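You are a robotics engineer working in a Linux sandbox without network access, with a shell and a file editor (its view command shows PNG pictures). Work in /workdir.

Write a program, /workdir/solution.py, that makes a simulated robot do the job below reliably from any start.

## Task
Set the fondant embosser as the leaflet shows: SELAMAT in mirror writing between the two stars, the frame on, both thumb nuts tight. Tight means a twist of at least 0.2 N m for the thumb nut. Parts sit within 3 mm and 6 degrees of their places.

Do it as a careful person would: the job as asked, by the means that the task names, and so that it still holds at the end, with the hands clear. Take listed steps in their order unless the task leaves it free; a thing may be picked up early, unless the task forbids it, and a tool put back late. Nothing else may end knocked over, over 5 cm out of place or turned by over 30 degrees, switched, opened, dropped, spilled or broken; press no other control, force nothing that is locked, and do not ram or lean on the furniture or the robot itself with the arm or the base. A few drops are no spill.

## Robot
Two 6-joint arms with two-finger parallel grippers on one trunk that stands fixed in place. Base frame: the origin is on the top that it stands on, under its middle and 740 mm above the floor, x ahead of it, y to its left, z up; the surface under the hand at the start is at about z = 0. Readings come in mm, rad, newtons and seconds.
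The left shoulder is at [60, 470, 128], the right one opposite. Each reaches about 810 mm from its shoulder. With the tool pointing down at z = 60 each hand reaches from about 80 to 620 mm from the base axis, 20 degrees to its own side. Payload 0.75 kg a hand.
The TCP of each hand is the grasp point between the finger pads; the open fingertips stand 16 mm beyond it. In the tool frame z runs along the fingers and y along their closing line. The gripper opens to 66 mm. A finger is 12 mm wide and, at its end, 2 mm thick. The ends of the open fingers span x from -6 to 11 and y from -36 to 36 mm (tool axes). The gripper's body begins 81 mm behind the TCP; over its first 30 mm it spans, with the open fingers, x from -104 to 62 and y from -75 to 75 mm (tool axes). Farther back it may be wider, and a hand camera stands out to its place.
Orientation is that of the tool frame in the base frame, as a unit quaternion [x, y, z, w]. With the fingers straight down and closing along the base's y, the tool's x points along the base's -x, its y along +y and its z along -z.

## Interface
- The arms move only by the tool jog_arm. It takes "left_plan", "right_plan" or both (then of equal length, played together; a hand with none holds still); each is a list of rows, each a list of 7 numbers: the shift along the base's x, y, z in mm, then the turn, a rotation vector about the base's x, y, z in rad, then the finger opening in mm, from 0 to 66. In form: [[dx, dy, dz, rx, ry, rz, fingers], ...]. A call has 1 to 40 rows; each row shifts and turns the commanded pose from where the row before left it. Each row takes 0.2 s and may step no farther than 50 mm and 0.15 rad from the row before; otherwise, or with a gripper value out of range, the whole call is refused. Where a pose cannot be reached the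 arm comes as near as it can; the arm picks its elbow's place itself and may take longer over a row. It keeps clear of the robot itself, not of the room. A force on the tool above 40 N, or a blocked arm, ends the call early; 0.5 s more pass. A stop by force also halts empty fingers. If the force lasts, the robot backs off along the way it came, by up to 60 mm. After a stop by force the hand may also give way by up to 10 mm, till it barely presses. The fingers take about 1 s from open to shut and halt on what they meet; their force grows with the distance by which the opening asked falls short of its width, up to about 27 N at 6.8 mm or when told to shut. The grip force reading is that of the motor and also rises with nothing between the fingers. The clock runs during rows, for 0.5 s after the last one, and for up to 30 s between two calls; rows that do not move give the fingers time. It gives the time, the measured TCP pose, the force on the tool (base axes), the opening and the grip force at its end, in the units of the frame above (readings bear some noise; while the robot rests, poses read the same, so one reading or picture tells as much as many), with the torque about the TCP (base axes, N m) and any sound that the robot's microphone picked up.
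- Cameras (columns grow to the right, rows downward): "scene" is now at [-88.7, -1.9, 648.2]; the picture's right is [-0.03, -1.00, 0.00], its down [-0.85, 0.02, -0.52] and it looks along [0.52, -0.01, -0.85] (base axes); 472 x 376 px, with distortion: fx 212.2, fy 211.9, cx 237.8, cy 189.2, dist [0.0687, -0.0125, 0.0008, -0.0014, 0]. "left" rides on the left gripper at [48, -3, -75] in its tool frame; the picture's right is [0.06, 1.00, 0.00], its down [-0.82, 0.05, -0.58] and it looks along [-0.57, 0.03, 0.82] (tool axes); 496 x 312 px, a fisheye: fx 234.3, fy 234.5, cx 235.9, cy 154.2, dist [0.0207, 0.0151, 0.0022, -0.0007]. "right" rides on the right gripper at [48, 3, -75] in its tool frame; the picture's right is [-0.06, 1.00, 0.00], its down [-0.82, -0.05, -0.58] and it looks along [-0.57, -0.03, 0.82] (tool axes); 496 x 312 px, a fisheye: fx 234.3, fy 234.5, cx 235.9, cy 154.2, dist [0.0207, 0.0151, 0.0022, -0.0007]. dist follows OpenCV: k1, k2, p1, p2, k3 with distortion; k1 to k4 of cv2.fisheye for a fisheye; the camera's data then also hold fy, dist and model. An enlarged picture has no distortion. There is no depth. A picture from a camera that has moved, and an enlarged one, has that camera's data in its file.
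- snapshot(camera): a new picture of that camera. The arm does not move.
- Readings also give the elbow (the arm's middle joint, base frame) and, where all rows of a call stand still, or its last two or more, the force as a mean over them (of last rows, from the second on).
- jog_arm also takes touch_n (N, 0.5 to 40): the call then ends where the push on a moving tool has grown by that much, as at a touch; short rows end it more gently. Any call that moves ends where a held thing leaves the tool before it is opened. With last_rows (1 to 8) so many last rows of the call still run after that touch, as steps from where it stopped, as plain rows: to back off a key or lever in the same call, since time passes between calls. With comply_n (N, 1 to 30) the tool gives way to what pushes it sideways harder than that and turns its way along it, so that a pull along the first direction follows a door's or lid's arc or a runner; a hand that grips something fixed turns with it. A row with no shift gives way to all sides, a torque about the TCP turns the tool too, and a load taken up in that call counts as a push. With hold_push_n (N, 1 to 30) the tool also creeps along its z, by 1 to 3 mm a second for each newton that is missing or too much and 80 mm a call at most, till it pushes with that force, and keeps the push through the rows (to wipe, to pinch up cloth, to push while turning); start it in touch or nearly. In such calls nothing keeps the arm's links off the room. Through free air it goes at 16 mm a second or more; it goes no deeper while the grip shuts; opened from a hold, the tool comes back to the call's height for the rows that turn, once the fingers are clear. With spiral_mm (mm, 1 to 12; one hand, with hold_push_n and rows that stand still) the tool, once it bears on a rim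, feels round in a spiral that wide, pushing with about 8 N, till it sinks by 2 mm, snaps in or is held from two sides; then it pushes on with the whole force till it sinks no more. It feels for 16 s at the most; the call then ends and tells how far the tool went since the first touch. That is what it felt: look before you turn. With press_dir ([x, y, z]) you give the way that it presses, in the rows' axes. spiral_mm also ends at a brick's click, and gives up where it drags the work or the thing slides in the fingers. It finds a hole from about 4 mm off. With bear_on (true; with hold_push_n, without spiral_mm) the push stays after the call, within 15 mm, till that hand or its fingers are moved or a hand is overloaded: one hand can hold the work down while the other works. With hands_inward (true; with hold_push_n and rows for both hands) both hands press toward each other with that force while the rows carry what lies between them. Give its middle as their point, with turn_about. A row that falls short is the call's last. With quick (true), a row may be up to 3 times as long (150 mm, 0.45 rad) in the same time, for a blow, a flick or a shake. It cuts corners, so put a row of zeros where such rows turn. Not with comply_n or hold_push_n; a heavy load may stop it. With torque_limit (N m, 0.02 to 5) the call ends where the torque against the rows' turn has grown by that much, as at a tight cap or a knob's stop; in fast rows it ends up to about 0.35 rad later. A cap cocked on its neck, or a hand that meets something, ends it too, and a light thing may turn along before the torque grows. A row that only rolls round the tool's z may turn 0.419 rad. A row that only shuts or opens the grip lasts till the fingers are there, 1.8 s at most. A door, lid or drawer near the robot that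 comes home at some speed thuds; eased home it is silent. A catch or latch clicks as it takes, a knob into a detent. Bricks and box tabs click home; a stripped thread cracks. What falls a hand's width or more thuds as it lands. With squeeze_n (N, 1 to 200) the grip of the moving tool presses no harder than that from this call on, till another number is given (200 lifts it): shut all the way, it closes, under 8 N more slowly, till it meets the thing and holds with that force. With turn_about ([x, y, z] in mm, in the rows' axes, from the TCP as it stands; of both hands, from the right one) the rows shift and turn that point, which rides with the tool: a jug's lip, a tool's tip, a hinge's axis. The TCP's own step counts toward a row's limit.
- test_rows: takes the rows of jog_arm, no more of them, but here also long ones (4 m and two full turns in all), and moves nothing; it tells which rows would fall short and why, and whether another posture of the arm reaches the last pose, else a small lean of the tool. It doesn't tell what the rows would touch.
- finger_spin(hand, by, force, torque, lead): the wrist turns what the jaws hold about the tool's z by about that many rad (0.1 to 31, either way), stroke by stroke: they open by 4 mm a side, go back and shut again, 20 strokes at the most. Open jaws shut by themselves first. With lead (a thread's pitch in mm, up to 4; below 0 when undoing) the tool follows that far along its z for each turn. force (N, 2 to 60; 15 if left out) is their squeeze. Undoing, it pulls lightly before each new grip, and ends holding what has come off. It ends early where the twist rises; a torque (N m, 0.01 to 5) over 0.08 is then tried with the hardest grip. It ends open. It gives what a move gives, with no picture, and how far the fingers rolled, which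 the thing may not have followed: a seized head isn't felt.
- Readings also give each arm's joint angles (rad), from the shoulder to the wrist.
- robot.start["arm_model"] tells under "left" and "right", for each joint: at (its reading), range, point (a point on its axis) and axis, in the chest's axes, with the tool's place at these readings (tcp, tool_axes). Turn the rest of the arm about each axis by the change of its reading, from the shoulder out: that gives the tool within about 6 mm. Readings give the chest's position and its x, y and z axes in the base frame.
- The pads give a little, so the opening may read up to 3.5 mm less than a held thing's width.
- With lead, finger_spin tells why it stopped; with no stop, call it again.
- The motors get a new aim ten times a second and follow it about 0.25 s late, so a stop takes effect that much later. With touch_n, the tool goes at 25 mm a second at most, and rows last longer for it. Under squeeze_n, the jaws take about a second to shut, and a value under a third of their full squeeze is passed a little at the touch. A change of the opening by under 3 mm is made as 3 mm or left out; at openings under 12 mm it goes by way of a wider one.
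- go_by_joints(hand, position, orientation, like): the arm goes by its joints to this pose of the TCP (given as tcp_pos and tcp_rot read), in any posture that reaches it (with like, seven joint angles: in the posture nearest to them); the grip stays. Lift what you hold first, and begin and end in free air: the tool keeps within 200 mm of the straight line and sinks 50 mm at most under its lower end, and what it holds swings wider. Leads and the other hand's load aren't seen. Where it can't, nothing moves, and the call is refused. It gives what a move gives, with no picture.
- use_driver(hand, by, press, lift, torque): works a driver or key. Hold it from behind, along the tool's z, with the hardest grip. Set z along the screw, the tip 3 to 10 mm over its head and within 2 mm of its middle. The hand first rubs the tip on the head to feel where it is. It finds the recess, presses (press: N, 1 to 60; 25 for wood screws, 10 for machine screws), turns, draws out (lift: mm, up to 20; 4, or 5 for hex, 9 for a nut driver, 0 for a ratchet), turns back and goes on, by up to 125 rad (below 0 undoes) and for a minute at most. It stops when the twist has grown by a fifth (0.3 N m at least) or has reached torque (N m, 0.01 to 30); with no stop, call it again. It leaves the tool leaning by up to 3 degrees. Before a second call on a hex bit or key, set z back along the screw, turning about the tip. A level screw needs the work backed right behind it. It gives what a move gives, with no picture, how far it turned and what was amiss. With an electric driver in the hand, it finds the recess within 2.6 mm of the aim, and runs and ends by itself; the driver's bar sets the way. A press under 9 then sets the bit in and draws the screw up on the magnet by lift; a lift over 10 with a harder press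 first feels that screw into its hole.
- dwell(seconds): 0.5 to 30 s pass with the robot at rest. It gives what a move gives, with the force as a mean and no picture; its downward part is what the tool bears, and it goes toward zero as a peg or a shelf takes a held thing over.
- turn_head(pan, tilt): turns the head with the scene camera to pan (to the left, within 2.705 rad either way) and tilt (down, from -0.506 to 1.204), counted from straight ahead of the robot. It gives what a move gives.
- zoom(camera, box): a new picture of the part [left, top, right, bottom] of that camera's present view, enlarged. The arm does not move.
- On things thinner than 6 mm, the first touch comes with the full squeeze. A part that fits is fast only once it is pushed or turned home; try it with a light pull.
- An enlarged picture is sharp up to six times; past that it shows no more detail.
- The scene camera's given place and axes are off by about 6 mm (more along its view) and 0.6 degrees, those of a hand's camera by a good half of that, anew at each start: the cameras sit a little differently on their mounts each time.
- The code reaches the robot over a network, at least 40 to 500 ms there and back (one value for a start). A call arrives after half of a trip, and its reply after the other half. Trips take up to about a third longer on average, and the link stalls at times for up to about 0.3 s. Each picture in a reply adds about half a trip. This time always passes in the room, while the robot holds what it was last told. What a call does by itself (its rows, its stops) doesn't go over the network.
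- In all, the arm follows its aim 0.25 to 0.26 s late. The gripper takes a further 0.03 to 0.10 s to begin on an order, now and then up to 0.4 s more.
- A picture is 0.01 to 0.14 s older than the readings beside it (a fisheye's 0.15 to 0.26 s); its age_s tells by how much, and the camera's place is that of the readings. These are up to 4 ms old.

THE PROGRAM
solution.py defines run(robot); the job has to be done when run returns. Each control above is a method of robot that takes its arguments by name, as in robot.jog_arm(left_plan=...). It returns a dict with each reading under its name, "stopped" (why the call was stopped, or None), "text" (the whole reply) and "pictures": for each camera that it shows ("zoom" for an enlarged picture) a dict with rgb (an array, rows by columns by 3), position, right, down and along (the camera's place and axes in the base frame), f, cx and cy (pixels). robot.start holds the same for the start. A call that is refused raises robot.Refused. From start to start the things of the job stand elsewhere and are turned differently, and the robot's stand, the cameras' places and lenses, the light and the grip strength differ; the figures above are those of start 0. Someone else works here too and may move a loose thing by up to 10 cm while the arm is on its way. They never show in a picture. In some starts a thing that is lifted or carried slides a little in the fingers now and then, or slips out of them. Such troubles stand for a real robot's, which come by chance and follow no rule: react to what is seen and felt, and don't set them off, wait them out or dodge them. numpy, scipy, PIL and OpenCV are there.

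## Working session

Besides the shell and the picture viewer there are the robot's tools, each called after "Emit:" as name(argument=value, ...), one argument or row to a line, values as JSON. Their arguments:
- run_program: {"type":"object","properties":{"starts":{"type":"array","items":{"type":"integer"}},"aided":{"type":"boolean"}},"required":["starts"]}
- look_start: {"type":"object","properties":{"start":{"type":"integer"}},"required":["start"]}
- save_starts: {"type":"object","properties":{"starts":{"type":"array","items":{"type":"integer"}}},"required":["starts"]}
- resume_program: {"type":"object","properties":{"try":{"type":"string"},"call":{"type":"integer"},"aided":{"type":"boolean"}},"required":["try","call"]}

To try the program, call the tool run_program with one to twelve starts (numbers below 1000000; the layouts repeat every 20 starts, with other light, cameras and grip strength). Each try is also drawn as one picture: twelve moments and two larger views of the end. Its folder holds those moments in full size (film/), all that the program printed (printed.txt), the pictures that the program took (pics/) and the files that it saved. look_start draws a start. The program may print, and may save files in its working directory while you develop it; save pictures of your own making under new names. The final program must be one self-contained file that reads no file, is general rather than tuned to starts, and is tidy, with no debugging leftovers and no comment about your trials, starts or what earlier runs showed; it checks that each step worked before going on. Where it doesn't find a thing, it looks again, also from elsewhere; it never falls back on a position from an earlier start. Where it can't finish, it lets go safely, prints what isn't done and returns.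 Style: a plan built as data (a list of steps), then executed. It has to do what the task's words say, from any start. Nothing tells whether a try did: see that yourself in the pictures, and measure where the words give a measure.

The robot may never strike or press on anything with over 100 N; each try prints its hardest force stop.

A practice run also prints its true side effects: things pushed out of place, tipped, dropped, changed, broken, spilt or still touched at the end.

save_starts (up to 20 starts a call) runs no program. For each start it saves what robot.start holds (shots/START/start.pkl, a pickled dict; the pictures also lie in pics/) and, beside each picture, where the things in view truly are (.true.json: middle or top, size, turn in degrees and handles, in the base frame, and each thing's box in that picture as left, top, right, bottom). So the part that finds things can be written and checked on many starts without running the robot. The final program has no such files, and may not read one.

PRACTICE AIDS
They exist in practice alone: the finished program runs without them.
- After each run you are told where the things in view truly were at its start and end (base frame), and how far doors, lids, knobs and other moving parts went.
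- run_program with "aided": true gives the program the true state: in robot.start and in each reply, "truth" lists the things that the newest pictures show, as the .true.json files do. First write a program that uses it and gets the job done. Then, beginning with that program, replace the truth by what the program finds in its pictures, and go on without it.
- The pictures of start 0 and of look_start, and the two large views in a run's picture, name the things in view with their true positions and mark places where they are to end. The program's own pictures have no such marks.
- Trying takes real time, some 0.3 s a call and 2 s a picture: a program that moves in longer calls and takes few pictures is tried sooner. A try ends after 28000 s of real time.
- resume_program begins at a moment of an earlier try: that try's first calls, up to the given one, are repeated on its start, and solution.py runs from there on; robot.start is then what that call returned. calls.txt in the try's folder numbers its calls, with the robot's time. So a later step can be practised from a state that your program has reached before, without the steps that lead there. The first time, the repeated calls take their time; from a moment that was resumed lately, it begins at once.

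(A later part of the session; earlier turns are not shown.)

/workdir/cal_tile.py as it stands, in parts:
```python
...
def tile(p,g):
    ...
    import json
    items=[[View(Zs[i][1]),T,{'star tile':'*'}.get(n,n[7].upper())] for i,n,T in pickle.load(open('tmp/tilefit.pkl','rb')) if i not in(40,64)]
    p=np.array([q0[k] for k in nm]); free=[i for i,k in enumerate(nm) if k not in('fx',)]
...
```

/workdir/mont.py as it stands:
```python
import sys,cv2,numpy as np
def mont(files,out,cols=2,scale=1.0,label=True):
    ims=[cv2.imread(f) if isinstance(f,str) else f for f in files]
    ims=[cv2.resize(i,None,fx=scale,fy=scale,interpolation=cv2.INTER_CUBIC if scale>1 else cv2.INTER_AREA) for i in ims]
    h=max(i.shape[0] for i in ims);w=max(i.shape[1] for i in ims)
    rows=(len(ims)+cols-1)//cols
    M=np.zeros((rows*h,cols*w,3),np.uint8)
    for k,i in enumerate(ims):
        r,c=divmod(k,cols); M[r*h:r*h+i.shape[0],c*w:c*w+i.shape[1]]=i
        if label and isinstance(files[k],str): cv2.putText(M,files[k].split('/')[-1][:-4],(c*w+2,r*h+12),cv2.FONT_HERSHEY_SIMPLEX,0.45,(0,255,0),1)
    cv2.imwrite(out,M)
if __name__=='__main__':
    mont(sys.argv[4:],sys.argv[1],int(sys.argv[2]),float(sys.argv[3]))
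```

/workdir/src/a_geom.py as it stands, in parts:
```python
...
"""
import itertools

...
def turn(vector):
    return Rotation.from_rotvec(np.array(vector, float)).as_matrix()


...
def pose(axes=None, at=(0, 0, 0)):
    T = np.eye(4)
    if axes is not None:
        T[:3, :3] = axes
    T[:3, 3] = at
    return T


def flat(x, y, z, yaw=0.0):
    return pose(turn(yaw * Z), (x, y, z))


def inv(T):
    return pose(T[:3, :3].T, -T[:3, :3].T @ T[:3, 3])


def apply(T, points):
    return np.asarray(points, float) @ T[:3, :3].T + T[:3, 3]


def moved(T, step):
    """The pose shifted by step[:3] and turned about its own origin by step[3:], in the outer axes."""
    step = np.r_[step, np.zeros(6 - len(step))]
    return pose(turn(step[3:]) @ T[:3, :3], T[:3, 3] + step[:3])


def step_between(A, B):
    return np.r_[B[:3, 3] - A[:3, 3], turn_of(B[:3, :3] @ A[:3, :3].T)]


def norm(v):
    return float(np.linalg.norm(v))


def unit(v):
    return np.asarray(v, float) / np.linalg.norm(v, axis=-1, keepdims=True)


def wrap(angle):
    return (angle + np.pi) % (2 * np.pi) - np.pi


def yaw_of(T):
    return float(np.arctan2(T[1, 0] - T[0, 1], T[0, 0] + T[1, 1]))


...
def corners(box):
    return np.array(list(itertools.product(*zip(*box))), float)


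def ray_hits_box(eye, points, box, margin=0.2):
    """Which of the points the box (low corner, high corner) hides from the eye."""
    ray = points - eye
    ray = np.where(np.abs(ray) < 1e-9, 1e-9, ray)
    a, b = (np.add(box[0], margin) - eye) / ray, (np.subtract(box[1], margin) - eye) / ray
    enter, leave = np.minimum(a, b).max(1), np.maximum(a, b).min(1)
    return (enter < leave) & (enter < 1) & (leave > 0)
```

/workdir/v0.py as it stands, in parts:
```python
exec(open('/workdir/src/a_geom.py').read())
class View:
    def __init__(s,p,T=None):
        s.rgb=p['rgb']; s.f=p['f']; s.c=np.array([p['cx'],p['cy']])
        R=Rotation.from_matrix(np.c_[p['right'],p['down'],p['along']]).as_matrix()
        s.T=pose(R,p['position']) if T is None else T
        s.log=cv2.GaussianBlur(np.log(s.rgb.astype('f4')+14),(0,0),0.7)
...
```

View /workdir/tmp/a.png

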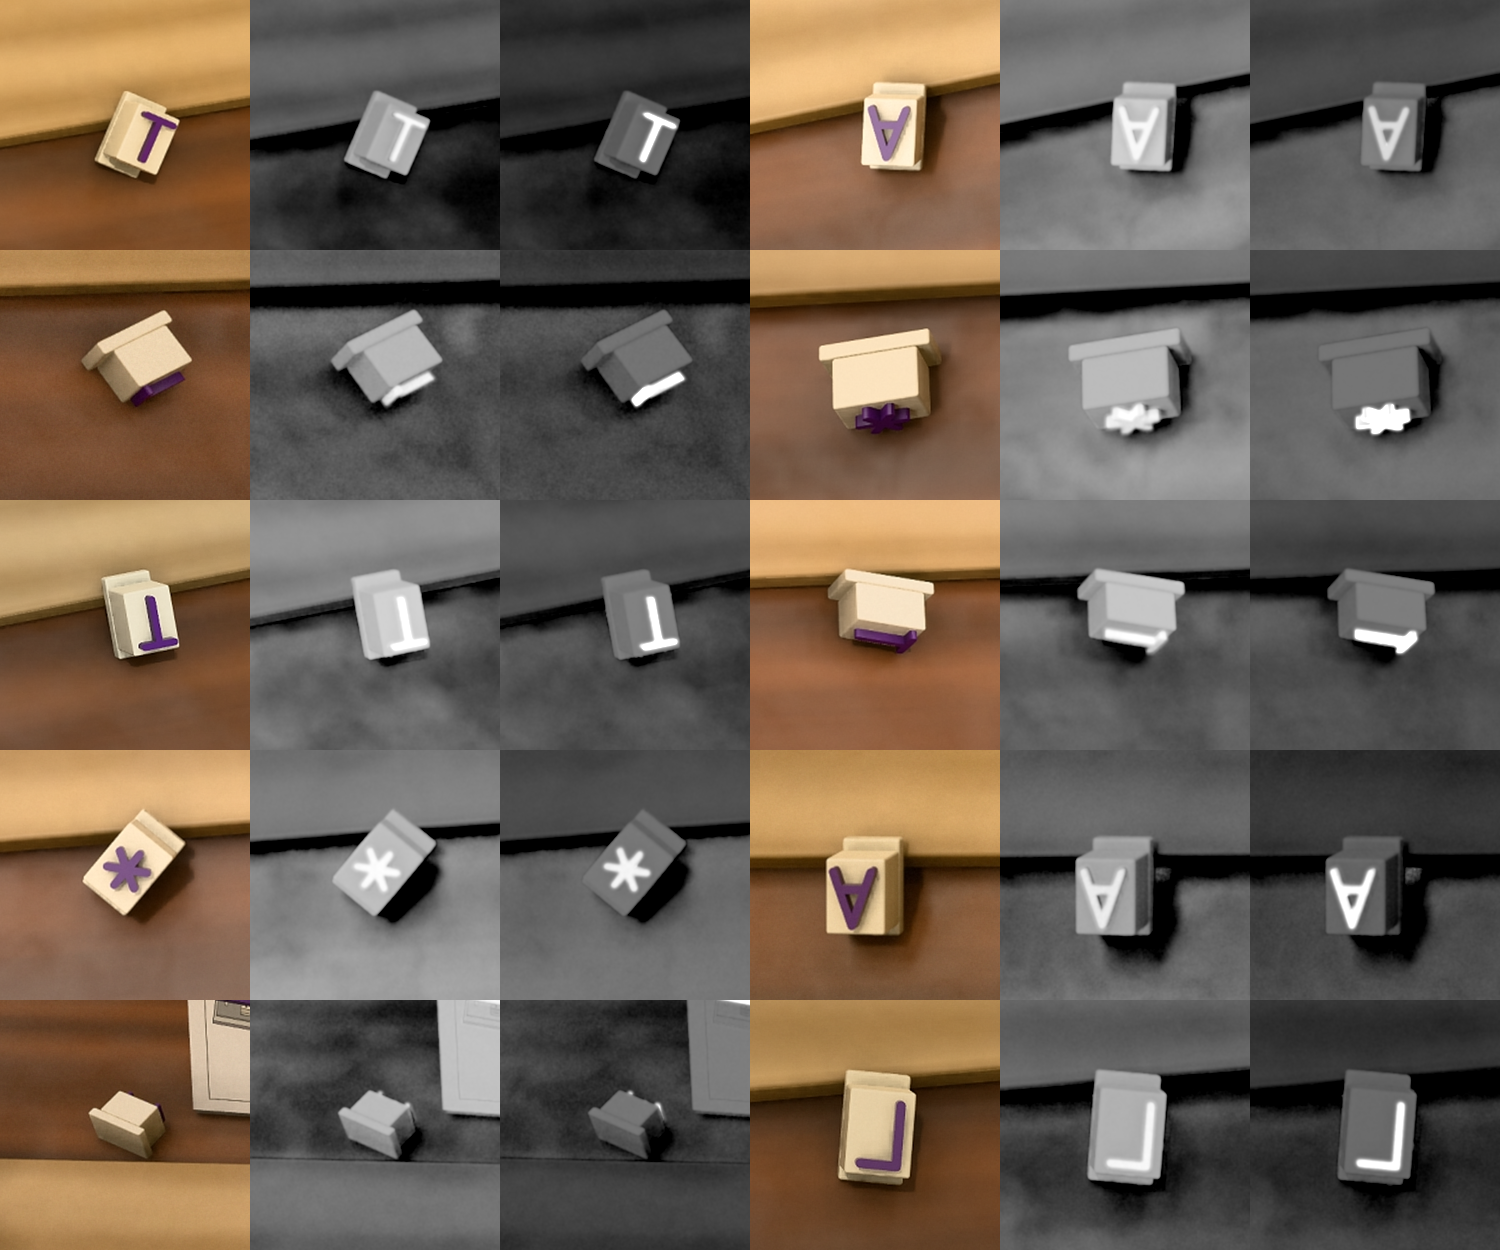

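```bash
cd /workdir && python3 - <<'E'
s=open('src/a_geom.py').read()
s=s.replace("return Rotation.from_rotvec(np.array(vector, float)).as_matrix()","return cv2.Rodrigues(np.array(vector, float))[0]")
s=s.replace("def ray_hits_box",'''def spread(shift, rise, tilt, yaw):
    """The covariance of a step, from how far a pose may be off sideways, up, in tilt and in yaw."""
    return np.diag(np.square([shift, shift, rise, tilt, tilt, yaw]))


def carried(cov, lever):
    """The covariance of a step, taken over to a point that lies by the lever from the first."""
    A = np.eye(6)
    A[:3, 3:] = np.cross(np.eye(3), lever).T
    return A @ cov @ A.T


def box_gap(points, box):
    """How far each point lies outside the box (low corner, high corner); below 0 inside it."""
    out = np.maximum(np.subtract(box[0], points), np.subtract(points, box[1]))
    return np.linalg.norm(np.maximum(out, 0), axis=-1) + np.minimum(out.max(-1), 0)


def ray_hits_box''').replace('"""Which of the points the box (low corner, high corner) hides from the eye."""','"""Which of the points the box hides from the eye."""')
open('src/a_geom.py','w').write(s)
E
cat > src/b_shapes.py <<'E'
# ---------------------------------------------------------------- what the parts look like

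BOARD_TOP = 14.0
PITCH, POCKET_FLOOR, PLATE_TOP = 24.6, 12.0, 16.0
STUD_Y, STUD_TOP = 138.4, 41.0
FOOT_TOP, BODY_TOP, GLYPH_TOP, STROKE = 5.0, 21.0, 24.5, 1.36
FRAME_TOP, NUT_TOP = 8.0, 20.0

S_HALF = [(6.4, 5.5), (9, 3.05), (9, -3.05), (5.8, -5.5), (1.8, -4.3)]
GLYPHS = {
    "T": [[(9, 6.15), (9, -6.15)], [(9, 0), (-9, 0)]],
    "A": [[(-9, 6.5), (9, 0), (-9, -6.5)], [(-3.15, 4.39), (-3.15, -4.39)]],
    "M": [[(-9, 6.2), (9, 6.2), (-2.6, 0), (9, -6.2), (-9, -6.2)]],
    "L": [[(9, -4.6), (-9, -4.6), (-9, 5.7)]],
    "E": [[(9, 5.1), (9, -5.2), (-9, -5.2), (-9, 5.1)], [(0, -5.2), (0, 2.6)]],
    "S": [S_HALF + [(-x, -y) for x, y in S_HALF[::-1]]],
    "*": [[(6.73, 0), (-6.73, 0)], [(3.37, 5.83), (-3.37, -5.83)], [(3.37, -5.83), (-3.37, 5.83)]],
}


class Shape:
    """A part's edges and its solid boxes.

    An edge sample holds a point, the edge's direction, the normals of the two faces that meet there, and whether it
    shows only as an outline.
    """

    def __init__(self, spacing):
        self.spacing, self.boxes, self.edges = spacing, [], np.zeros((0, 13))

    def line(self, a, b, face, other, outline=False, spacing=None):
        a, b = np.array(a, float), np.array(b, float)
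        count = max(1, round(norm(b - a) / (spacing or self.spacing)))
        self.add([np.r_[a + (b - a) * (0.05 + 0.9 * (k + 0.5) / count), unit(b - a), face, other, outline]
                  for k in range(count)])

    def add(self, samples):
        self.edges = np.vstack([self.edges, *samples])

    def rect(self, box, z, up, out):
        """The box's rim at height z, between a face that looks up (1) or down and sides that look out (1) or in."""
        (x0, y0, _), (x1, y1, _) = box
        for a, b, side in (((x0, y0), (x1, y0), -Y), ((x0, y1), (x1, y1), Y), ((x0, y0), (x0, y1), -X),
                           ((x1, y0), (x1, y1), X)):
            self.line((*a, z), (*b, z), up * Z if up else out * side, out * side)

    def block(self, x, y, low, high, stands=False):
        box = ((-x, -y, low), (x, y, high))
        self.rect(box, high, 1, 1)
        self.rect(box, low, 0 if stands else -1, 1)
        for s, t in itertools.product((-1, 1), repeat=2):
            self.line((s * x, t * y, low), (s * x, t * y, high), s * X, t * Y)
        return box

    def ring(self, y, z, radius, up, out, count):
        for a in np.arange(count) * 2 * np.pi / count:
            side = turn(a * Z) @ X
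            self.add([np.r_[radius * side + (0, y, z), np.cross(Z, side), up * Z if up else out * side, out * side, 0]])

    def barrel(self, y, low, high, radius):
        for a in np.arange(24) * np.pi / 12:
            left, side, right = (turn((a + k * np.pi / 24) * Z) @ X for k in (-1, 0, 1))
            self.line(radius * side + (0, y, low), radius * side + (0, y, high), left, right, True, 2.5)

    def hidden(self, eye, points):
        return np.any([ray_hits_box(eye, points, box) for box in self.boxes] + [np.zeros(len(points), bool)], 0)

    def facing(self, eye):
        """The edge samples that can be seen from the eye, which is given in the part's own axes."""
        sight = unit(eye - self.edges[:, :3])
        one, other = ((sight * self.edges[:, k:k + 3]).sum(1) for k in (6, 9))
        edges = self.edges[np.where(self.edges[:, 12] > 0, one * other < 0, np.maximum(one, other) > 0.03)]
        return edges[~self.hidden(eye, edges[:, :3])]


class TileShape(Shape):
    """The origin is under the foot's middle, x runs toward the glyph's head."""

    def __init__(self, glyph):
        super().__init__(2.5)
        self.boxes = [self.block(16.8, 9.8, 0.2, FOOT_TOP - 0.2), self.block(12.7, 9.7, FOOT_TOP, BODY_TOP - 0.2, True)]
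        self.bounds = ((-17, -10, 0), (17, 10, GLYPH_TOP))
        self.strokes = np.array([line[k:k + 2] for line in GLYPHS.get(glyph, []) for k in range(len(line) - 1)], float)
        self.ink = np.zeros((300, 300), np.uint8)
        for a, b in self.strokes:
            cv2.line(self.ink, *(tuple(np.round(p * 10 + 150).astype(int).tolist()) for p in (a, b)), 1,
                     round(20 * STROKE) - 4)
            along = unit(np.r_[b - a, 0])
            side = np.cross(Z, along)
            rim = [(p, s * side) for p in np.linspace(a, b, 2 + round(norm(b - a) / 3)) for s in (-1, 1)]
            rim += [(p, turn(u * Z) @ along * s) for p, s in ((a, -1), (b, 1)) for u in (-0.6, 0.6)]
            self.add([np.r_[np.r_[p, z] + STROKE * out, np.cross(Z, out), face, out, 0]
                      for p, out in rim for z, face in ((GLYPH_TOP, Z), (BODY_TOP, out))])
        self.edges = self.edges[~self.inked(self.edges[:, :3], 0.1)]

    def inked(self, points, extra=0.0):
        cell = np.clip(np.round(points[..., :2] * 10 + 150).astype(int), 0, 299)
        level = np.abs(points[..., 2] - (BODY_TOP + GLYPH_TOP) / 2) < (GLYPH_TOP - BODY_TOP) / 2 + extra
        return level & (self.ink[cell[..., 1], cell[..., 0]] > 0)

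    def hidden(self, eye, points):
        rays = points + unit(eye - points) * np.array([0.6, 1.3, 2.2, 3.3, 4.8, 6.8, 9.3, 12])[:, None, None]
        return super().hidden(eye, points) | self.inked(rays).any(0)


def bed_shape():
    """The origin is under the bed's middle; its FRONT label lies toward -x."""
    bed = Shape(4.0)
    bed.bounds = ((-40, -160, 0), (40, 160, PLATE_TOP))
    bed.boxes = [((-39.65, -159.6, 0), (39.65, 159.6, POCKET_FLOOR - 0.3))]
    bed.rect(bed.boxes[0], POCKET_FLOOR - 0.3, 1, 1)
    bed.block(28, 155.5, POCKET_FLOOR, PLATE_TOP, True)
    bed.rect(((-38.5, -30, 0), (-29.8, 30, 0)), POCKET_FLOOR, 1, 1)
    walls = [-155.5]
    for y in np.arange(-4, 5) * PITCH:
        pocket = ((-17.8, y - 10.8, 0), (17.8, y + 10.8, 0))
        bed.rect(pocket, PLATE_TOP, 1, -1)
        bed.rect(pocket, POCKET_FLOOR, 0, -1)
        walls += [y - 10.8, y + 10.8]
    spans = [(-28, 28, a, b) for a, b in np.reshape(walls + [155.5], (-1, 2))]
    spans += [(-28, -17.8, -155.5, 155.5), (17.8, 28, -155.5, 155.5)]
    bed.boxes += [((x0, y0, POCKET_FLOOR - 1), (x1, y1, PLATE_TOP)) for x0, x1, y0, y1 in spans]
    for y in (-STUD_Y, STUD_Y):
        bed.barrel(y, PLATE_TOP + 2, STUD_TOP - 1, 3.0)
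    return bed


def frame_shape():
    frame = Shape(4.0)
    frame.bounds = frame.block(26, 155, 0, FRAME_TOP)
    window = ((-14, -109.5, 0), (14, 109.5, 0))
    frame.rect(window, FRAME_TOP, 1, -1)
    frame.rect(window, 0, 0, -1)
    for y in (-STUD_Y, STUD_Y):
        frame.ring(y, FRAME_TOP, 3.6, 1, -1, 12)
    spans = [(-26, -14, -155, 155), (14, 26, -155, 155), (-26, 26, -155, -109.5), (-26, 26, 109.5, 155)]
    frame.boxes = [((x0, y0, 0), (x1, y1, FRAME_TOP)) for x0, x1, y0, y1 in spans]
    return frame


def nut_shape():
    nut = Shape(2.5)
    nut.bounds = ((-13.5, -13.5, 0), (13.5, 13.5, NUT_TOP))
    nut.ring(0, NUT_TOP, 13.1, 1, 1, 48)
    nut.ring(0, NUT_TOP, 3.15, 1, -1, 24)
    nut.ring(0, 6, 13.1, -1, 1, 48)
    nut.barrel(0, 6, NUT_TOP, 13.3)
    nut.boxes = [((-9, -9, 6), (9, 9, NUT_TOP))]
    return nut


def fingertip_shape(opening):
    """The fingertips' outline as the hand's camera sees it, in the tool's axes."""
    tips = Shape(0.6)
    for s in (-1, 1):
        line = [(x, s * (opening / 2 + y), z) for x, y, z in
                ((10.8, 5.0, 5.5), (8.74, 0.07, 16.17), (-1.55, 0, 15.82), (-7.5, 1.65, -0.8))]
        for a, b in zip(line, line[1:]):
            tips.line(a, b, -Z, -Z)
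    return tips


def finger_points(opening, depths=(0, 5, 10, 16, 24, 34, 48, 64, 80, 97)):
    """For each finger, points on its edges at these distances from its tip, in the tool's axes."""
    return [np.array([(x, s * (opening / 2 + y), 16 - d) for d in depths for y in (0, 2 + 0.36 * d)
                      for x in np.linspace(-1.6 - 0.36 * d, 8.8 + 0.2 * d, 3)]) for s in (-1, 1)]


TILES = {glyph: TileShape(glyph) for glyph in [*GLYPHS, "?"]}
SHAPES = {**TILES, "bed": bed_shape(), "frame": frame_shape(), "nut": nut_shape()}
E
cat > src/c_view.py <<'E'
# ---------------------------------------------------------------- finding a shape's pose in a picture

Fit = collections.namedtuple("Fit", "pose share cov")


def camera_pose(picture):
    axes = Rotation.from_matrix(np.c_[picture["right"], picture["down"], picture["along"]]).as_matrix()
    return pose(axes, picture["position"])


def zoom_box(picture, points, least):
    """The part of a camera's whole view that shows these points, which are given in the camera's axes."""
    ray = points[:, :2] / np.maximum(points[:, 2:], 1)
    r = np.linalg.norm(ray, axis=1, keepdims=True) + 1e-9
    k = picture["dist"]
    if picture["model"] == "fisheye":
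        bent = np.arctan(r) * np.polyval([k[3], k[2], k[1], k[0], 1], np.arctan(r) ** 2)
    else:
        bent = r * np.polyval([k[1], k[0], 1], np.minimum(r * r, 3))
    size = np.array(picture["rgb"].shape[1::-1])
    pixels = np.clip(ray / r * bent * (picture["f"], picture["fy"]) + (picture["cx"], picture["cy"]), 0, size)
    low, high = pixels.min(0), pixels.max(0)
    half = np.minimum(np.maximum(high - low, least), size) / 2
    middle = np.clip((low + high) / 2, half, size - half)
    return [int(v) for v in np.r_[middle - half, middle + half]]


class View:
    """An enlarged picture, with the best knowledge of where its camera stood."""

    def __init__(self, picture, camera):
        self.rgb, self.camera = picture["rgb"], camera
        self.f, self.centre = picture["f"], np.array([picture["cx"], picture["cy"]])
        self.size = np.array(self.rgb.shape[1::-1])
        self.log = cv2.GaussianBlur(np.log(self.rgb.astype(np.float32) + 14), (0, 0), 0.7)
        self.covered = np.zeros(self.rgb.shape[:2], np.uint8)

    def project(self, points):
        p = apply(inv(self.camera), points)
        return self.f * p[..., :2] / np.maximum(p[..., 2:], 1) + self.centre

    def on_level(self, pixels, z):
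        """The points at height z that these pixels show."""
        rays = np.c_[(np.reshape(pixels, (-1, 2)) - self.centre) / self.f, np.ones(np.size(pixels) // 2)]
        rays = rays @ self.camera[:3, :3].T
        return self.camera[:3, 3] + rays * (z - self.camera[2, 3]) / rays[:, 2:]

    def paint(self, canvas, points, value):
        points = points[apply(inv(self.camera), points)[:, 2] > 10]
        if len(points) > 2:
            hull = cv2.convexHull(np.round(np.clip(self.project(points), -2000, 2000) * 8).astype(np.int32))
            cv2.fillConvexPoly(canvas, hull, value, shift=3)

    def covering(self, solids):
        """This view without the places that the solids (each a set of points) take up."""
        view = copy.copy(self)
        view.covered = self.covered.copy()
        for points in solids:
            self.paint(view.covered, points, 1)
        return view

    def edges_of(self, shape, T):
        """For the shape's edges in view: their pixels, their normals, and how a step of the pose moves them."""
        edges = shape.facing(apply(inv(T), self.camera[:3, 3]))
        points = apply(T, edges[:, :3])
        pixels = self.project(points)
        cell = np.clip(pixels, 0, self.size - 1).astype(int)
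        shown = (pixels > 4).all(1) & (pixels < self.size - 5).all(1) & (self.covered[cell[:, 1], cell[:, 0]] == 0)
        edges, points, pixels = edges[shown], points[shown], pixels[shown]
        by_shift = np.stack([self.project(points + 0.01 * axis) - pixels for axis in (X, Y, Z)], 2) / 0.01
        along = unit((by_shift @ (edges[:, 3:6] @ T[:3, :3].T)[..., None])[..., 0] + 1e-9)
        by_turn = np.cross((points - T[:3, 3])[:, None], by_shift)
        return pixels, np.c_[along[:, 1], -along[:, 0]], np.concatenate([by_shift, by_turn], 2)

    def edges_near(self, pixels, normals, reach):
        """The offsets and strengths of the picture's clearest edges along each normal."""
        out, aside = np.arange(-reach - 4, reach + 5), np.linspace(-2.5, 2.5, 5)
        grid = (pixels[:, None, None] + out[:, None, None] * normals[:, None, None]
                + aside[:, None] * (normals[:, ::-1] * (-1, 1))[:, None, None])
        grid = grid.reshape(len(pixels), -1, 2).astype(np.float32)
        profile = cv2.remap(self.log, grid[..., 0], grid[..., 1], cv2.INTER_LINEAR, borderMode=cv2.BORDER_REPLICATE)
        profile = profile.reshape(len(pixels), len(out), len(aside), 3).mean(2)
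        slope = np.linalg.norm(profile[:, 2:] - profile[:, :-2], axis=2) / 2
        before, here, after = slope[:, 2:-4], slope[:, 3:-3], slope[:, 4:-2]
        sharp = np.maximum(here - 0.7 * np.minimum(slope[:, :-6], slope[:, 6:]) - 0.003, 0)
        peak = (here >= before) & (here > after)
        strength = peak * sharp / (sharp + 0.03)
        offset = out[4:-4] + peak * 0.5 * (before - after) / np.minimum(before - 2 * here + after, -1e-6)
        best = np.argsort(-strength, axis=1)[:, :max(3, reach // 2)]
        return np.take_along_axis(offset, best, 1), np.take_along_axis(strength, best, 1)

    @functools.cached_property
    def edge_maps(self):
        """For eight directions of the normal: how clear an edge lies near each pixel."""
        across, down = (cv2.Sobel(self.log, -1, *d, scale=1 / 8) for d in ((1, 0), (0, 1)))
        slopes = [np.linalg.norm(across * np.cos(a) + down * np.sin(a), axis=2) for a in np.arange(8) * np.pi / 8]
        maps = []
        for k, slope in enumerate(slopes):
            clear = np.maximum(slope - 1.5 * slopes[k - 4] - 0.7 * cv2.blur(slope, (7, 7)), 0).astype(np.float32)
            maps.append(cv2.GaussianBlur(cv2.dilate(clear / (clear + 0.03), np.ones((3, 3))), (0, 0), 1.5))
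        return np.array(maps)

    def guesses(self, shape, T, cov, keep):
        """The poses round T whose edges fall best on the picture's, each with its score."""
        pixels, normals, moves = self.edges_of(shape, T)
        if len(pixels) < 15:
            return []
        some = np.linspace(0, len(pixels) - 1, min(len(pixels), 120)).astype(int)
        pixels, normals, moves = pixels[some], normals[some], moves[some] @ np.linalg.cholesky(cov)
        ways = np.round(np.arctan2(normals[:, 1], normals[:, 0]) * 8 / np.pi).astype(int) % 8
        across = np.einsum("na,nak->nk", normals, moves)
        widths, axes = np.linalg.svd(across / np.sqrt(len(some)), full_matrices=False)[1:]
        count = int(np.clip(4 * np.prod(np.maximum(1, widths)), 50, 40000))
        draws = np.random.default_rng(0).normal(size=(count, 6)) * np.clip(widths, 0.01, 1.2) @ axes
        at = np.clip(pixels.ravel() + draws @ moves.reshape(-1, 6).T + 0.5, 0, np.tile(self.size - 1, len(some)))
        at = at.astype(int)
        scores = self.edge_maps[ways, at[:, 1::2], at[:, ::2]].mean(1) - 0.002 * (draws ** 2).sum(1)
        found = []
        while len(found) < keep and scores.max() > 0:
            best = scores.argmax()
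            found.append((scores[best], moved(T, np.linalg.cholesky(cov) @ draws[best])))
            scores[np.linalg.norm((draws - draws[best]) @ axes.T * widths, axis=1) < 4] = -1
        return found

    def refine(self, shape, T, expected, cov):
        """Draws the pose onto the picture's edges; the share tells how much of the shape found an edge."""
        belief, known, share = np.linalg.inv(cov), np.zeros((6, 6)), 0.0
        for reach, widths in ((10, (4, 3, 2.2)), (6, (2, 1.5, 1.2)), (4, (1.0, 0.8, 0.8))):
            pixels, normals, moves = self.edges_of(shape, T)
            if len(pixels) < 15:
                return Fit(expected, 0.0, cov)
            across = np.einsum("na,nak->nk", normals, moves)
            offsets, strengths = self.edges_near(pixels, normals, reach)
            step, pull = np.zeros(6), belief @ step_between(T, expected)
            for width in np.repeat(widths, 2):
                weights = strengths * np.exp(-0.5 * ((offsets - (across @ step)[:, None]) / width) ** 2)
                weights /= weights.sum(1, keepdims=True) + 0.15
                trust = 0.15 / width ** 2
                known = trust * (across.T * weights.sum(1)) @ across
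                step = np.linalg.solve(known + belief, trust * across.T @ (weights * offsets).sum(1) + pull)
                share = float(weights.sum(1).mean())
            T = moved(T, step)
        return Fit(T, share, np.linalg.inv(known + belief))

    def fit(self, shape, expected, cov, tries=4):
        """The shape's pose, sought as far round the expected one as the covariance allows."""
        starts = [expected] + [T for _, T in self.guesses(shape, expected, cov, tries)]
        return max((self.refine(shape, T, expected, cov) for T in starts), key=lambda fit: fit.share)
E
sed -i 's/^import itertools/import collections\nimport copy\nimport functools\nimport itertools/' src/a_geom.py
cat > dev.py <<'E'
import glob,pickle,json,time,sys
for f in sorted(glob.glob('/workdir/src/[a-y]_*.py')): exec(compile(open(f).read(),f,'exec'))
from mont import mont
np.set_printoptions(precision=2,suppress=True,linewidth=170)
def draw(v,shape,T,im=None,col=(0,255,0)):
    im=v.rgb[...,::-1].copy() if im is None else im
    for u in v.edges_of(shape,T)[0]: cv2.circle(im,(int(round(u[0]*16)),int(round(u[1]*16))),12,col,-1,cv2.LINE_AA,4)
    return im
E
cat > tmp/t3.py <<'E'
import sys; sys.path.insert(0,'/workdir')
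from dev import *
L=pickle.load(open('/workdir/runs/006_start0/log.pkl','rb'))
Zs=[(kw['camera'],r['pictures']['zoom'],l,kw['box']) for n,kw,r,l in L if n=='zoom']
T0=flat(305,-35,14); ims=[]
for i in (0,1,7,8,9,11,13,14,15,16,17,18,20,21,22,23,24,47,48,50,51,52,53,54,55,56,57):
    c,p,l,b=Zs[i]; v=View(p,camera_pose(p)); t=time.time()
    if c=='scene': cov=carried(spread(4,5,.01,.01),T0[:3,3]-v.camera[:3,3])
    else:
        Tt=pose(Rotation.from_quat(l[c+'_tcp_rot']).as_matrix(),l[c+'_tcp_pos'])
        v=v.covering([apply(Tt,f) for f in finger_points(l[c+'_gripper_width'])]); cov=carried(spread(8,7,.05,.06),T0[:3,3]-Tt[:3,3])
    f=v.fit(SHAPES['bed'],T0,cov,10); e=step_between(v.camera,T0@inv(f.pose)@v.camera)
    print(i,c,round(f.share,2),e[:3],np.degrees(e[3:]),round(time.time()-t,2)); ims.append(draw(v,SHAPES['bed'],f.pose))
mont([ims[k] for k in (0,3,6,9,17,19,23,25)],'tmp/a.png',4,0.8)
E
python3 tmp/t3.py
```

```text
0 scene 0.82 [-3.28 -1.91  6.1 ] [ 0.1   0.03 -0.28] 0.29
1 scene 0.81 [-3.35  0.76  2.  ] [-0.11 -0.14 -0.35] 0.26
7 scene 0.83 [-4.73 -0.21  0.75] [-0.02 -0.28 -0.33] 0.29
8 right 0.77 [ 6.61  0.32 -0.64] [-1.65  0.01 -0.08] 0.36
9 right 0.81 [ 7.85  0.37 -2.17] [-1.32  0.43 -0.07] 0.44
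11 right 0.81 [ 7.99  0.5  -2.06] [-1.37  0.37  0.04] 0.38
13 right 0.81 [ 8.3   0.72 -1.93] [-1.4   0.59 -0.07] 0.38
14 right 0.8 [ 7.98  0.14 -1.57] [-1.36  0.08 -0.2 ] 0.33
15 right 0.79 [ 7.86 -0.2  -1.9 ] [-1.23  0.23 -0.32] 0.32
16 right 0.82 [ 6.38 -3.5  -1.56] [-1.68 -0.39 -0.27] 0.39
17 right 0.82 [ 4.19 -6.05 -2.29] [-1.82 -0.07 -0.25] 0.43
18 right 0.82 [ 4.79 -6.78 -2.46] [-1.63  0.43  0.05] 0.34
20 right 0.81 [-2.78 -4.95 -3.48] [-1.03  0.22 -0.11] 0.35
21 right 0.79 [-1.06 -4.48 -3.54] [-1.19  1.12 -0.09] 0.41
22 right 0.81 [-3.73 -3.2  -4.9 ] [-0.53  0.92  0.61] 0.37
23 right 0.82 [ 6.52 -6.6  -0.77] [-1.29 -0.12 -0.67] 0.4
24 right 0.78 [ 6.6   2.07 -1.11] [-1.3   0.56  0.37] 0.4
47 left 0.81 [-12.88 -13.86   5.83] [-1.2  -3.15 -6.23] 0.27
48 left 0.79 [-13.01 -13.62   6.4 ] [-1.08 -3.1  -6.3 ] 0.34
50 left 0.81 [-13.33 -13.93   5.69] [-1.26 -3.04 -6.18] 0.37
51 left 0.79 [-14.02   9.75   5.58] [-1.37 -3.09 -5.72] 0.46
52 left 0.82 [-17.42 -10.62   3.07] [-1.41 -3.7  -5.23] 0.38
53 left 0.81 [-15.72  -5.03   1.22] [-1.34 -3.77 -5.78] 0.36
54 left 0.8 [-4.45 -2.43  2.79] [-1.78 -3.86 -5.87] 0.4
55 left 0.79 [-6.77 -3.14  2.92] [-1.64 -4.5  -5.85] 0.42
56 left 0.8 [-5.   -0.06  1.89] [-1.51 -5.77 -5.  ] 0.42
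57 left 0.81 [-19.52  -6.37   0.8 ] [ 0.63 -3.21 -6.65] 0.41
```

View /workdir/tmp/a.png

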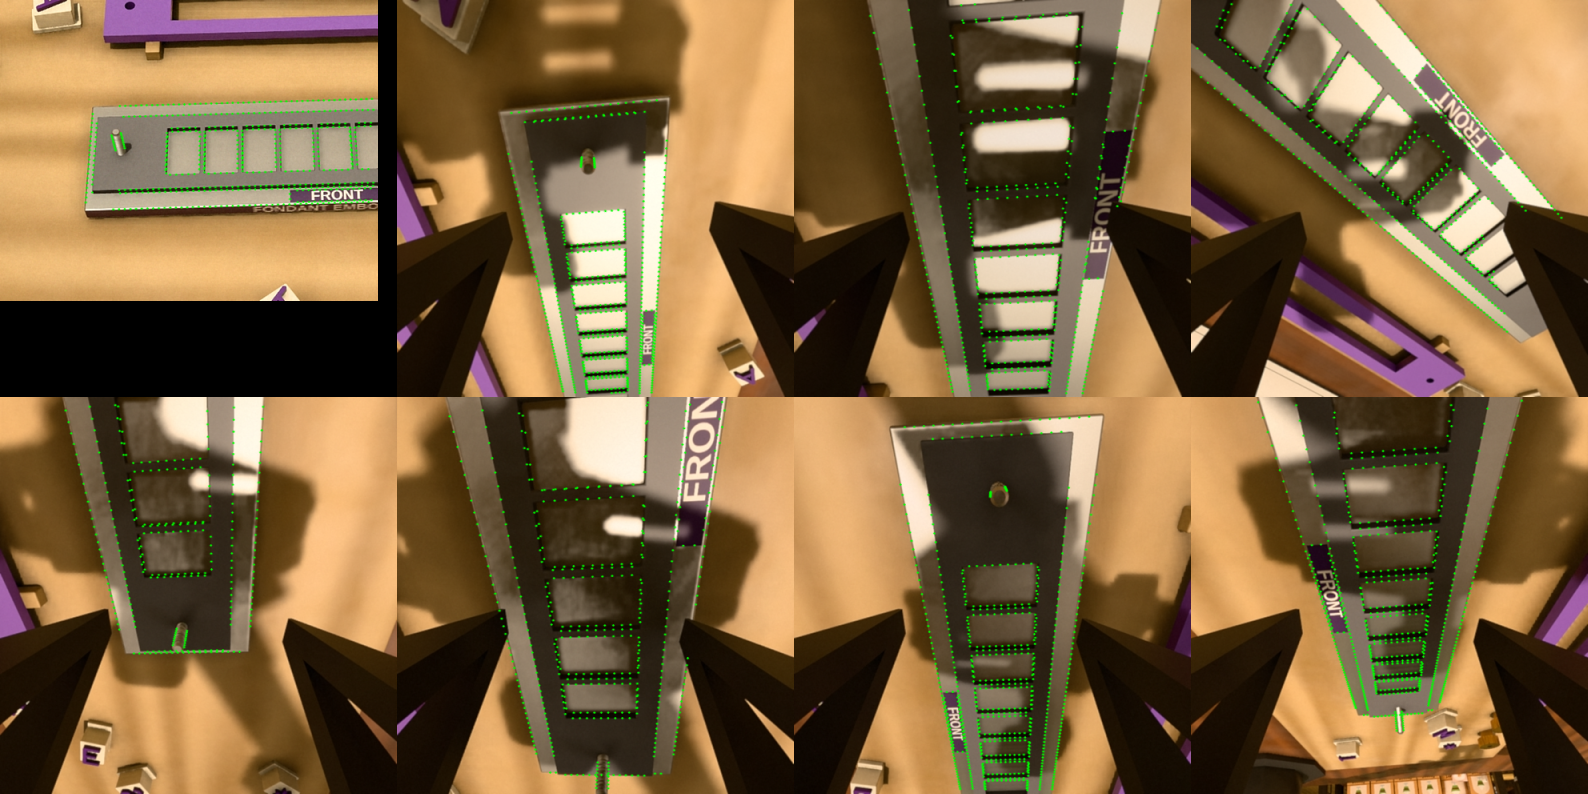

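```bash
cd /workdir && cat > src/d_arm.py <<'E'
# ---------------------------------------------------------------- an arm with soft joints and untrue readings

JOINTS = [0, 1, 3, 4, 5, 6]
PLAY = np.array([5, 22, 10, 4, 8, 5]) / 1000
FAULT_COV = np.diag(np.square([6, 6, 2] + [0.04] * 6 + [1.5] * 3 + [0.007] * 3))
WOBBLE = spread(0.7, 0.7, 0.005, 0.005)
WIDE_BOX = [106, 20, 366, 200]


class Trouble(Exception):
    """A step did not go as planned."""


class Arm:
    """Moves one hand and keeps track of where it truly is.

    Friction holds each joint back from its aim by its play, on top of a sag, so the aim is set ahead by both.
    The readings are off by a fault: a shift of the base, an offset of each joint, a shift and turn of the tool.
    The fault is learnt from sights of the bed.
    """

    def __init__(self, robot, side):
        start = robot.start
        model = start["arm_model"][side]
        chest = pose(np.array(start["chest axes"]).T, start["chest position"])
        self.robot, self.side, self.lens = robot, side, start["pictures"][side]
        self.zero, self.limits = np.array(model["at"])[JOINTS], np.array(model["range"])[JOINTS]
        self.pivots = apply(chest, model["point"])[JOINTS]
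        self.axes = unit(np.array(model["axis"])[JOINTS] @ chest[:3, :3].T)
        self.end = chest @ pose(Rotation.from_matrix(np.array(model["tool_axes"]).T).as_matrix(), model["tcp"])
        self.fault, self.fault_cov, self.sights, self.mount = np.zeros(15), FAULT_COV, [], np.eye(4)
        self.read(start)
        self.aim, self.sag, self.opening = self.q.copy(), np.zeros(6), 66.0
        self.eye = inv(self.reading) @ camera_pose(self.lens)

    # kinematics

    def model(self, q):
        """The tool's pose at these joint angles, and its step for a turn of each joint."""
        R, at, axes, pivots = np.eye(3), np.zeros(3), [], []
        for axis, pivot, angle in zip(self.axes, self.pivots, q - self.zero):
            axes.append(R @ axis)
            pivots.append(R @ pivot + at)
            R = R @ turn(axis * angle)
            at = pivots[-1] - R @ pivot
        T = pose(R, at) @ self.end
        return T, np.hstack([np.cross(axes, T[:3, 3] - pivots), axes]).T

    def solve(self, T, q):
        for _ in range(25):
            here, moves = self.model(q)
            change = np.linalg.lstsq(moves, step_between(here, T), rcond=None)[0]
            q = q + change / max(1, np.abs(change).max() / 0.5)
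            if np.abs(change).max() < 1e-5:
                return q
        return None

    def tool_at(self, q):
        T = self.model(q + self.fault[3:9])[0] @ pose(turn(self.fault[12:]), self.fault[9:12])
        return moved(T, self.fault[:3])

    @property
    def tool(self):
        return self.tool_at(self.q)

    def joints_for(self, T, near=None):
        """The joint readings at which the tool truly has this pose, or None if it is out of easy reach."""
        T = moved(T, -self.fault[:3]) @ inv(pose(turn(self.fault[12:]), self.fault[9:12]))
        if near is None:
            out, now = T[:3, 3] - 200 * T[:3, 2] - self.pivots[0], self.pivots[4] - self.pivots[0]
            near = np.array([self.zero[0] + self.axes[0, 2] * wrap(np.arctan2(*out[1::-1]) - np.arctan2(*now[1::-1])),
                             0.2, 1.25, 0, 1.7, 0])
            near[5] = yaw_of(inv(self.model(near)[0]) @ T)
        q = self.solve(T, near)
        if q is None:
            return None
        q = wrap(q - self.fault[3:9])
        inside = (q > self.limits[:, 0] + 0.1).all() and (q < self.limits[:, 1] - 0.1).all()
        return q if inside and q[2] > 0.35 and q[4] > 0.25 else None

    # learning the fault

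    def fault_moves(self, q):
        T, moves = self.model(q + self.fault[3:9])
        return np.hstack([np.eye(6)[:, :3], moves, np.kron(np.eye(2), T[:3, :3])])

    def doubt(self, point):
        """How far a thing at this point may seem to be off, seen from the hand."""
        moves = self.fault_moves(self.q)
        return carried(2 * (moves @ self.fault_cov @ moves.T + WOBBLE), point - self.tool[:3, 3])

    def learn(self, fit, true_pose):
        lever = self.tool[:3, 3] - fit.pose[:3, 3]
        seen_from = true_pose @ inv(fit.pose) @ self.tool
        self.sights = [s for s in self.sights if np.abs(s[0] - self.q).max() > 0.06]
        self.sights.append((self.q, seen_from, np.linalg.inv(carried(fit.cov, lever) + WOBBLE)))
        for _ in range(3):
            known = np.linalg.inv(FAULT_COV)
            pull = -known @ self.fault
            for q, tool, weight in self.sights:
                moves = self.fault_moves(q)
                known = known + moves.T @ weight @ moves
                pull = pull + moves.T @ weight @ step_between(self.tool_at(q), tool)
            self.fault_cov = np.linalg.inv(known)
            self.fault = self.fault + self.fault_cov @ pull

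    # looking

    def look(self, points=None):
        """An enlarged picture of the points, or else of all round the fingertips."""
        box = WIDE_BOX
        if points is not None:
            box = zoom_box(self.lens, apply(inv(self.tool @ self.mount @ self.eye), points), 110)
        picture = self.robot.zoom(camera=self.side, box=box)["pictures"]["zoom"]
        return View(picture, self.tool @ self.mount @ inv(self.reading) @ camera_pose(picture))

    def fingers(self):
        return [apply(self.tool, finger) for finger in finger_points(self.width + 1.5, (-1, 16, 40, 70))]

    def find_fingertips(self):
        """Tells from the fingertips in the picture how the camera sits on the hand."""
        fit = self.look().fit(fingertip_shape(self.width), self.tool, spread(3, 3.5, 0.004, 0.005))
        note("tips", self.side, fit.share, step_between(self.tool, fit.pose))  # DBG
        if fit.share > 0.7:
            self.mount = inv(fit.pose) @ self.tool @ self.mount
        return fit.share > 0.7

    # moving

    def read(self, reply):
        side = self.side
        self.reading = pose(Rotation.from_quat(reply[f"{side}_tcp_rot"]).as_matrix(), reply[f"{side}_tcp_pos"])
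        q = np.array(reply[f"{side}_joint angles"])[JOINTS]
        exact = self.solve(self.reading, q)
        self.q = q if exact is None or np.abs(exact - q).max() > 0.05 else exact
        self.width = reply[f"{side}_gripper_width"]

    def order(self, control, **arguments):
        """Calls a control that moves the hand. After a stop the aim is no longer where it was sent."""
        reply = getattr(self.robot, control)(**arguments)
        self.read(reply)
        if reply["stopped"] or control != "jog_arm":
            self.aim = self.q + self.sag
        return reply

    def send(self, aims, rest=2):
        rows, last = [], self.model(self.aim)[0]
        for T in (self.model(q)[0] for q in aims):
            step, last = step_between(last, T), T
            parts = 1 + int(max(norm(step[:3]) / 48, norm(step[3:]) / 0.145))
            rows += [[*(step / parts).tolist(), self.opening]] * parts
        rows += [[0.0] * 6 + [self.opening]] * rest
        self.aim = aims[-1] if len(aims) else self.aim
        for first in range(0, len(rows), 40):
            reply = self.order("jog_arm", **{f"{self.side}_plan": rows[first:first + 40]})
            if reply["stopped"]:
                raise Trouble(f"the {self.side} arm stopped: {reply['stopped']}")

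    def follow(self, path, free=True):
        """Takes the joints along the path. In free air, where they come to rest tells their sag."""
        before, mark, lead, way, aims = self.q, self.q, self.aim - self.q, np.zeros(6), []
        for q in path:
            going = np.abs(q - mark) > 0.0005
            way, mark = np.where(going, np.sign(q - mark), way), np.where(going, q, mark)
            aims.append(q + np.where(way != 0, self.sag + way * PLAY, lead))
        self.send(aims)
        record("move", self.side, before, path[-1], way, self.aim, self.q, self.sag, len(path), free)  # DBG
        if free:
            lead = self.aim - self.q
            went = (way != 0) & (np.abs(self.q - before) > 0.0015)
            self.sag = np.where(went, lead - way * PLAY, np.clip(self.sag, lead - PLAY, lead + PLAY))

    def line(self, start, T, stride):
        """Joint angles that take the tool from the start angles to the pose, in a straight line."""
        goal = self.joints_for(T, start if np.abs(step_between(self.tool_at(start), T)[3:]).max() < 0.5 else None)
        if goal is None:
            raise Trouble(f"the {self.side} arm can't reach its place")
        origin = self.tool_at(start)[:3, 3]
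        count = 1 + int(1.5 * max(norm(T[:3, 3] - origin) / stride, np.abs(goal - start).max() / 0.16))
        path = []
        for t in (0.5 - 0.5 * np.cos(np.pi * (k + 1) / count) for k in range(count)):
            blend = start + t * (goal - start)
            q = self.joints_for(pose(self.tool_at(blend)[:3, :3], origin + t * (T[:3, 3] - origin)), blend)
            path.append(blend if q is None else q)
        return path

    def goto(self, *poses, within=None, stride=40):
        """Goes through the poses, then mends the arrival till the tool is within so many mm."""
        path = [self.q]
        for T in poses:
            path += self.line(path[-1], T, stride)
        self.follow(path[1:])
        for _ in range(4 if within else 0):
            miss = step_between(self.tool, poses[-1])
            if max(norm(miss[:2]), abs(miss[2]) / 2, 60 * norm(miss[3:])) < within:
                break
            self.follow([path[-1]])

    def grip(self, opening):
        self.opening = float(opening)
        self.send([], rest=3)
E
cat > src/z_debug.py <<'E'
import pickle, time
np.set_printoptions(precision=2, suppress=True, linewidth=170)
REC, NOTES = [], open("notes.txt", "w")
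def note(*a):
    print(*[np.round(x, 2) if isinstance(x, float) else np.r_[x[:3], np.degrees(x[3:])] if isinstance(x, np.ndarray) and x.shape == (6,) else x for x in a], file=NOTES, flush=True)
def record(*a):
    REC.append(copy.deepcopy(a))
def dump():
    pickle.dump(REC, open("rec.pkl", "wb"))
class Spy:
    def __init__(s, r): s.r = r; s.start = r.start; s.Refused = r.Refused; s.n = 0; s.pics = 0; s.truth = r.start.get("truth"); s.time = 0
    def __getattr__(s, name):
        def call(**kw):
            r = getattr(s.r, name)(**kw); s.n += 1; s.time = r.get("time", s.time)
            if r.get("pictures"): s.pics += 1
            if r.get("truth"): s.truth = r["truth"]
            if r.get("stopped"): note("STOPPED", s.n, name, r["stopped"])
            if name not in ("jog_arm", "zoom"): note("CALL", s.n, name, kw, r["text"][:600].split("time")[0])
            record("call", s.n, name, kw, {k: v for k, v in r.items() if k != "pictures"})
            return r
        return call
_fit = View.fit
def _spied(self, shape, expected, cov, tries=4):
    f = _fit(self, shape, expected, cov, tries)
    name = next((k for k, v in SHAPES.items() if v is shape), "tips")
    record("fit", SPY[0].n, name, self.camera, cv2.imencode(".png", self.covered)[1], expected, cov, tuple(f))
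    return f
View.fit = _spied
SPY = []
_run = run
def run(robot):
    SPY.append(Spy(robot)); t = time.process_time()
    try:
        _run(SPY[0])
    finally:
        dump(); print("calls", SPY[0].n, "pictures", SPY[0].pics, "cpu", round(time.process_time() - t))
E
cat > build.py <<'E'
import glob,sys
# python3 build.py dev|final [extra files replacing the job]
mode=sys.argv[1]; extra=sys.argv[2:]
parts=[f for f in sorted(glob.glob('/workdir/src/[a-y]_*.py'))]+extra
if mode=='dev': parts.append('/workdir/src/z_debug.py')
s='\n\n\n'.join(open(f).read().strip('\n') for f in parts)+'\n'
if mode=='final': s=''.join(l for l in s.splitlines(True) if not l.rstrip().endswith('# DBG'))
open('/workdir/solution.py','w').write(s); compile(s,'solution.py','exec'); print(len(s.splitlines()),'lines')
E
cat > tmp/p1.py <<'E'
def down(yaw): return turn(yaw*Z)@np.diag([-1.,1,-1])
def tile_grasp(sign,phi=0.0):
    return pose(turn(phi*X),(0,0,14))@pose(down(sign*np.pi/2))@pose(at=(-2.5,0,-9.5))
def solids(name,T): return [apply(T,corners((np.subtract(b[0],.7),np.add(b[1],.7)))) for b in [SHAPES[name].bounds]]
def run(robot):
    A={h:Arm(robot,h) for h in('left','right')}
    tr=robot.start['truth']; b=[t for t in tr if 'bed' in t['name']][0]; bed=flat(*b['centre'][:2],14)
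    tiles=[({'star tile':'*'}.get(t['name'],t['name'][7].upper()),flat(*t['centre'][:2],14,np.radians(t['yaw']+90))) for t in tr if 'tile' in t['name'] and t['tilt']==0]
    A['left'].goto(pose(down(0),(300,380,300)))
    a=A['right']; a.opening=38.; seated=[]
    def see_bed(view,extra=[]):
        v=view.covering(a.fingers()+extra+[s for g,T in seated for s in solids(g,T)])
        f=v.fit(SHAPES['bed'],bed,a.doubt(bed[:3,3]),8 if not a.sights else 3); e=step_between(a.tool,bed@inv(f.pose)@a.tool)
        note('bed',robot.n,f.share,e); return f
    y=bed[1,3]
    for k,(yaw,x,dy,z) in enumerate(((-90,305,-60,220),(0,250,-60,160),(90,305,20,140),(-90,305,-100,110))):
        a.goto(pose(down(np.radians(yaw)),(x,y+dy,z)))
        if k==0: a.find_fingertips()
        a.learn(see_bed(a.look()),bed)
    for slot,g in ((1,'M'),(0,'A'),(-1,'L'),(-2,'T'),(-3,'*')):
        c=[T for n,T in tiles if n==g and T[1,3]<40]
        if not c: continue
        T=c[0]; G=tile_grasp(1)
        G=[G for G in (tile_grasp(1),tile_grasp(-1)) if (bed@G)[1,0]<0][0]
        if a.joints_for(T@G) is None: continue
        up=lambda T,z:moved(T,(0,0,z))
        a.goto(up(T@G,70)); cov=spread(2,1,.005,.03)
        for h in (22,0):
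            v=a.look(apply(T,corners(((-35,-35,0),(35,35,25))))).covering(a.fingers()); f=v.fit(TILES[g],T,cov+a.doubt(T[:3,3])*(h>0)); note('tile',g,robot.n,f.share,step_between(T,f.pose)); T=f.pose; cov=spread(1.5,1.5,.02,.02)
            a.goto(up(T@G,h),within=1.0 if h else None,stride=20); note('  at',step_between(up(T@G,h),a.tool))
        a.grip(0); note('width',a.width); held=inv(G)
        a.goto(up(a.tool,70)); seat=flat(0,slot*PITCH,POCKET_FLOOR)
        a.goto(up(bed@seat@G,45))
        def look():
            nonlocal held
            v=a.look(); f=v.covering(a.fingers()).fit(TILES[g],a.tool@held,spread(1.5,1.5,.04,.02),2); note('held',robot.n,f.share,step_between(a.tool@held,f.pose)); held=inv(a.tool)@f.pose
            fb=see_bed(v,solids(g,f.pose)); rel=step_between(fb.pose@seat,f.pose); note('   rel',rel)
            B=inv(a.tool)@fb.pose; a.learn(fb,bed); return a.tool@B@seat,rel
        goal,rel=look()
        for h in (14,7,7,6):
            a.goto(up(goal,h)@inv(held),within=0.4,stride=15); note('  at',step_between(up(goal,h)@inv(held),a.tool)); goal,rel=look()
        for h in (4.5,3,1,-1,-3):
            a.follow([a.joints_for(up(goal,h)@inv(held),a.q)],free=False); note('  down',h,step_between(goal@inv(held),a.tool))
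        goal,rel=look()
        a.grip(38); look(); seated.append((g,bed@seat))
        a.goto(up(a.tool,70))
E
python3 build.py dev tmp/p1.py
```

```text
716 lines
```

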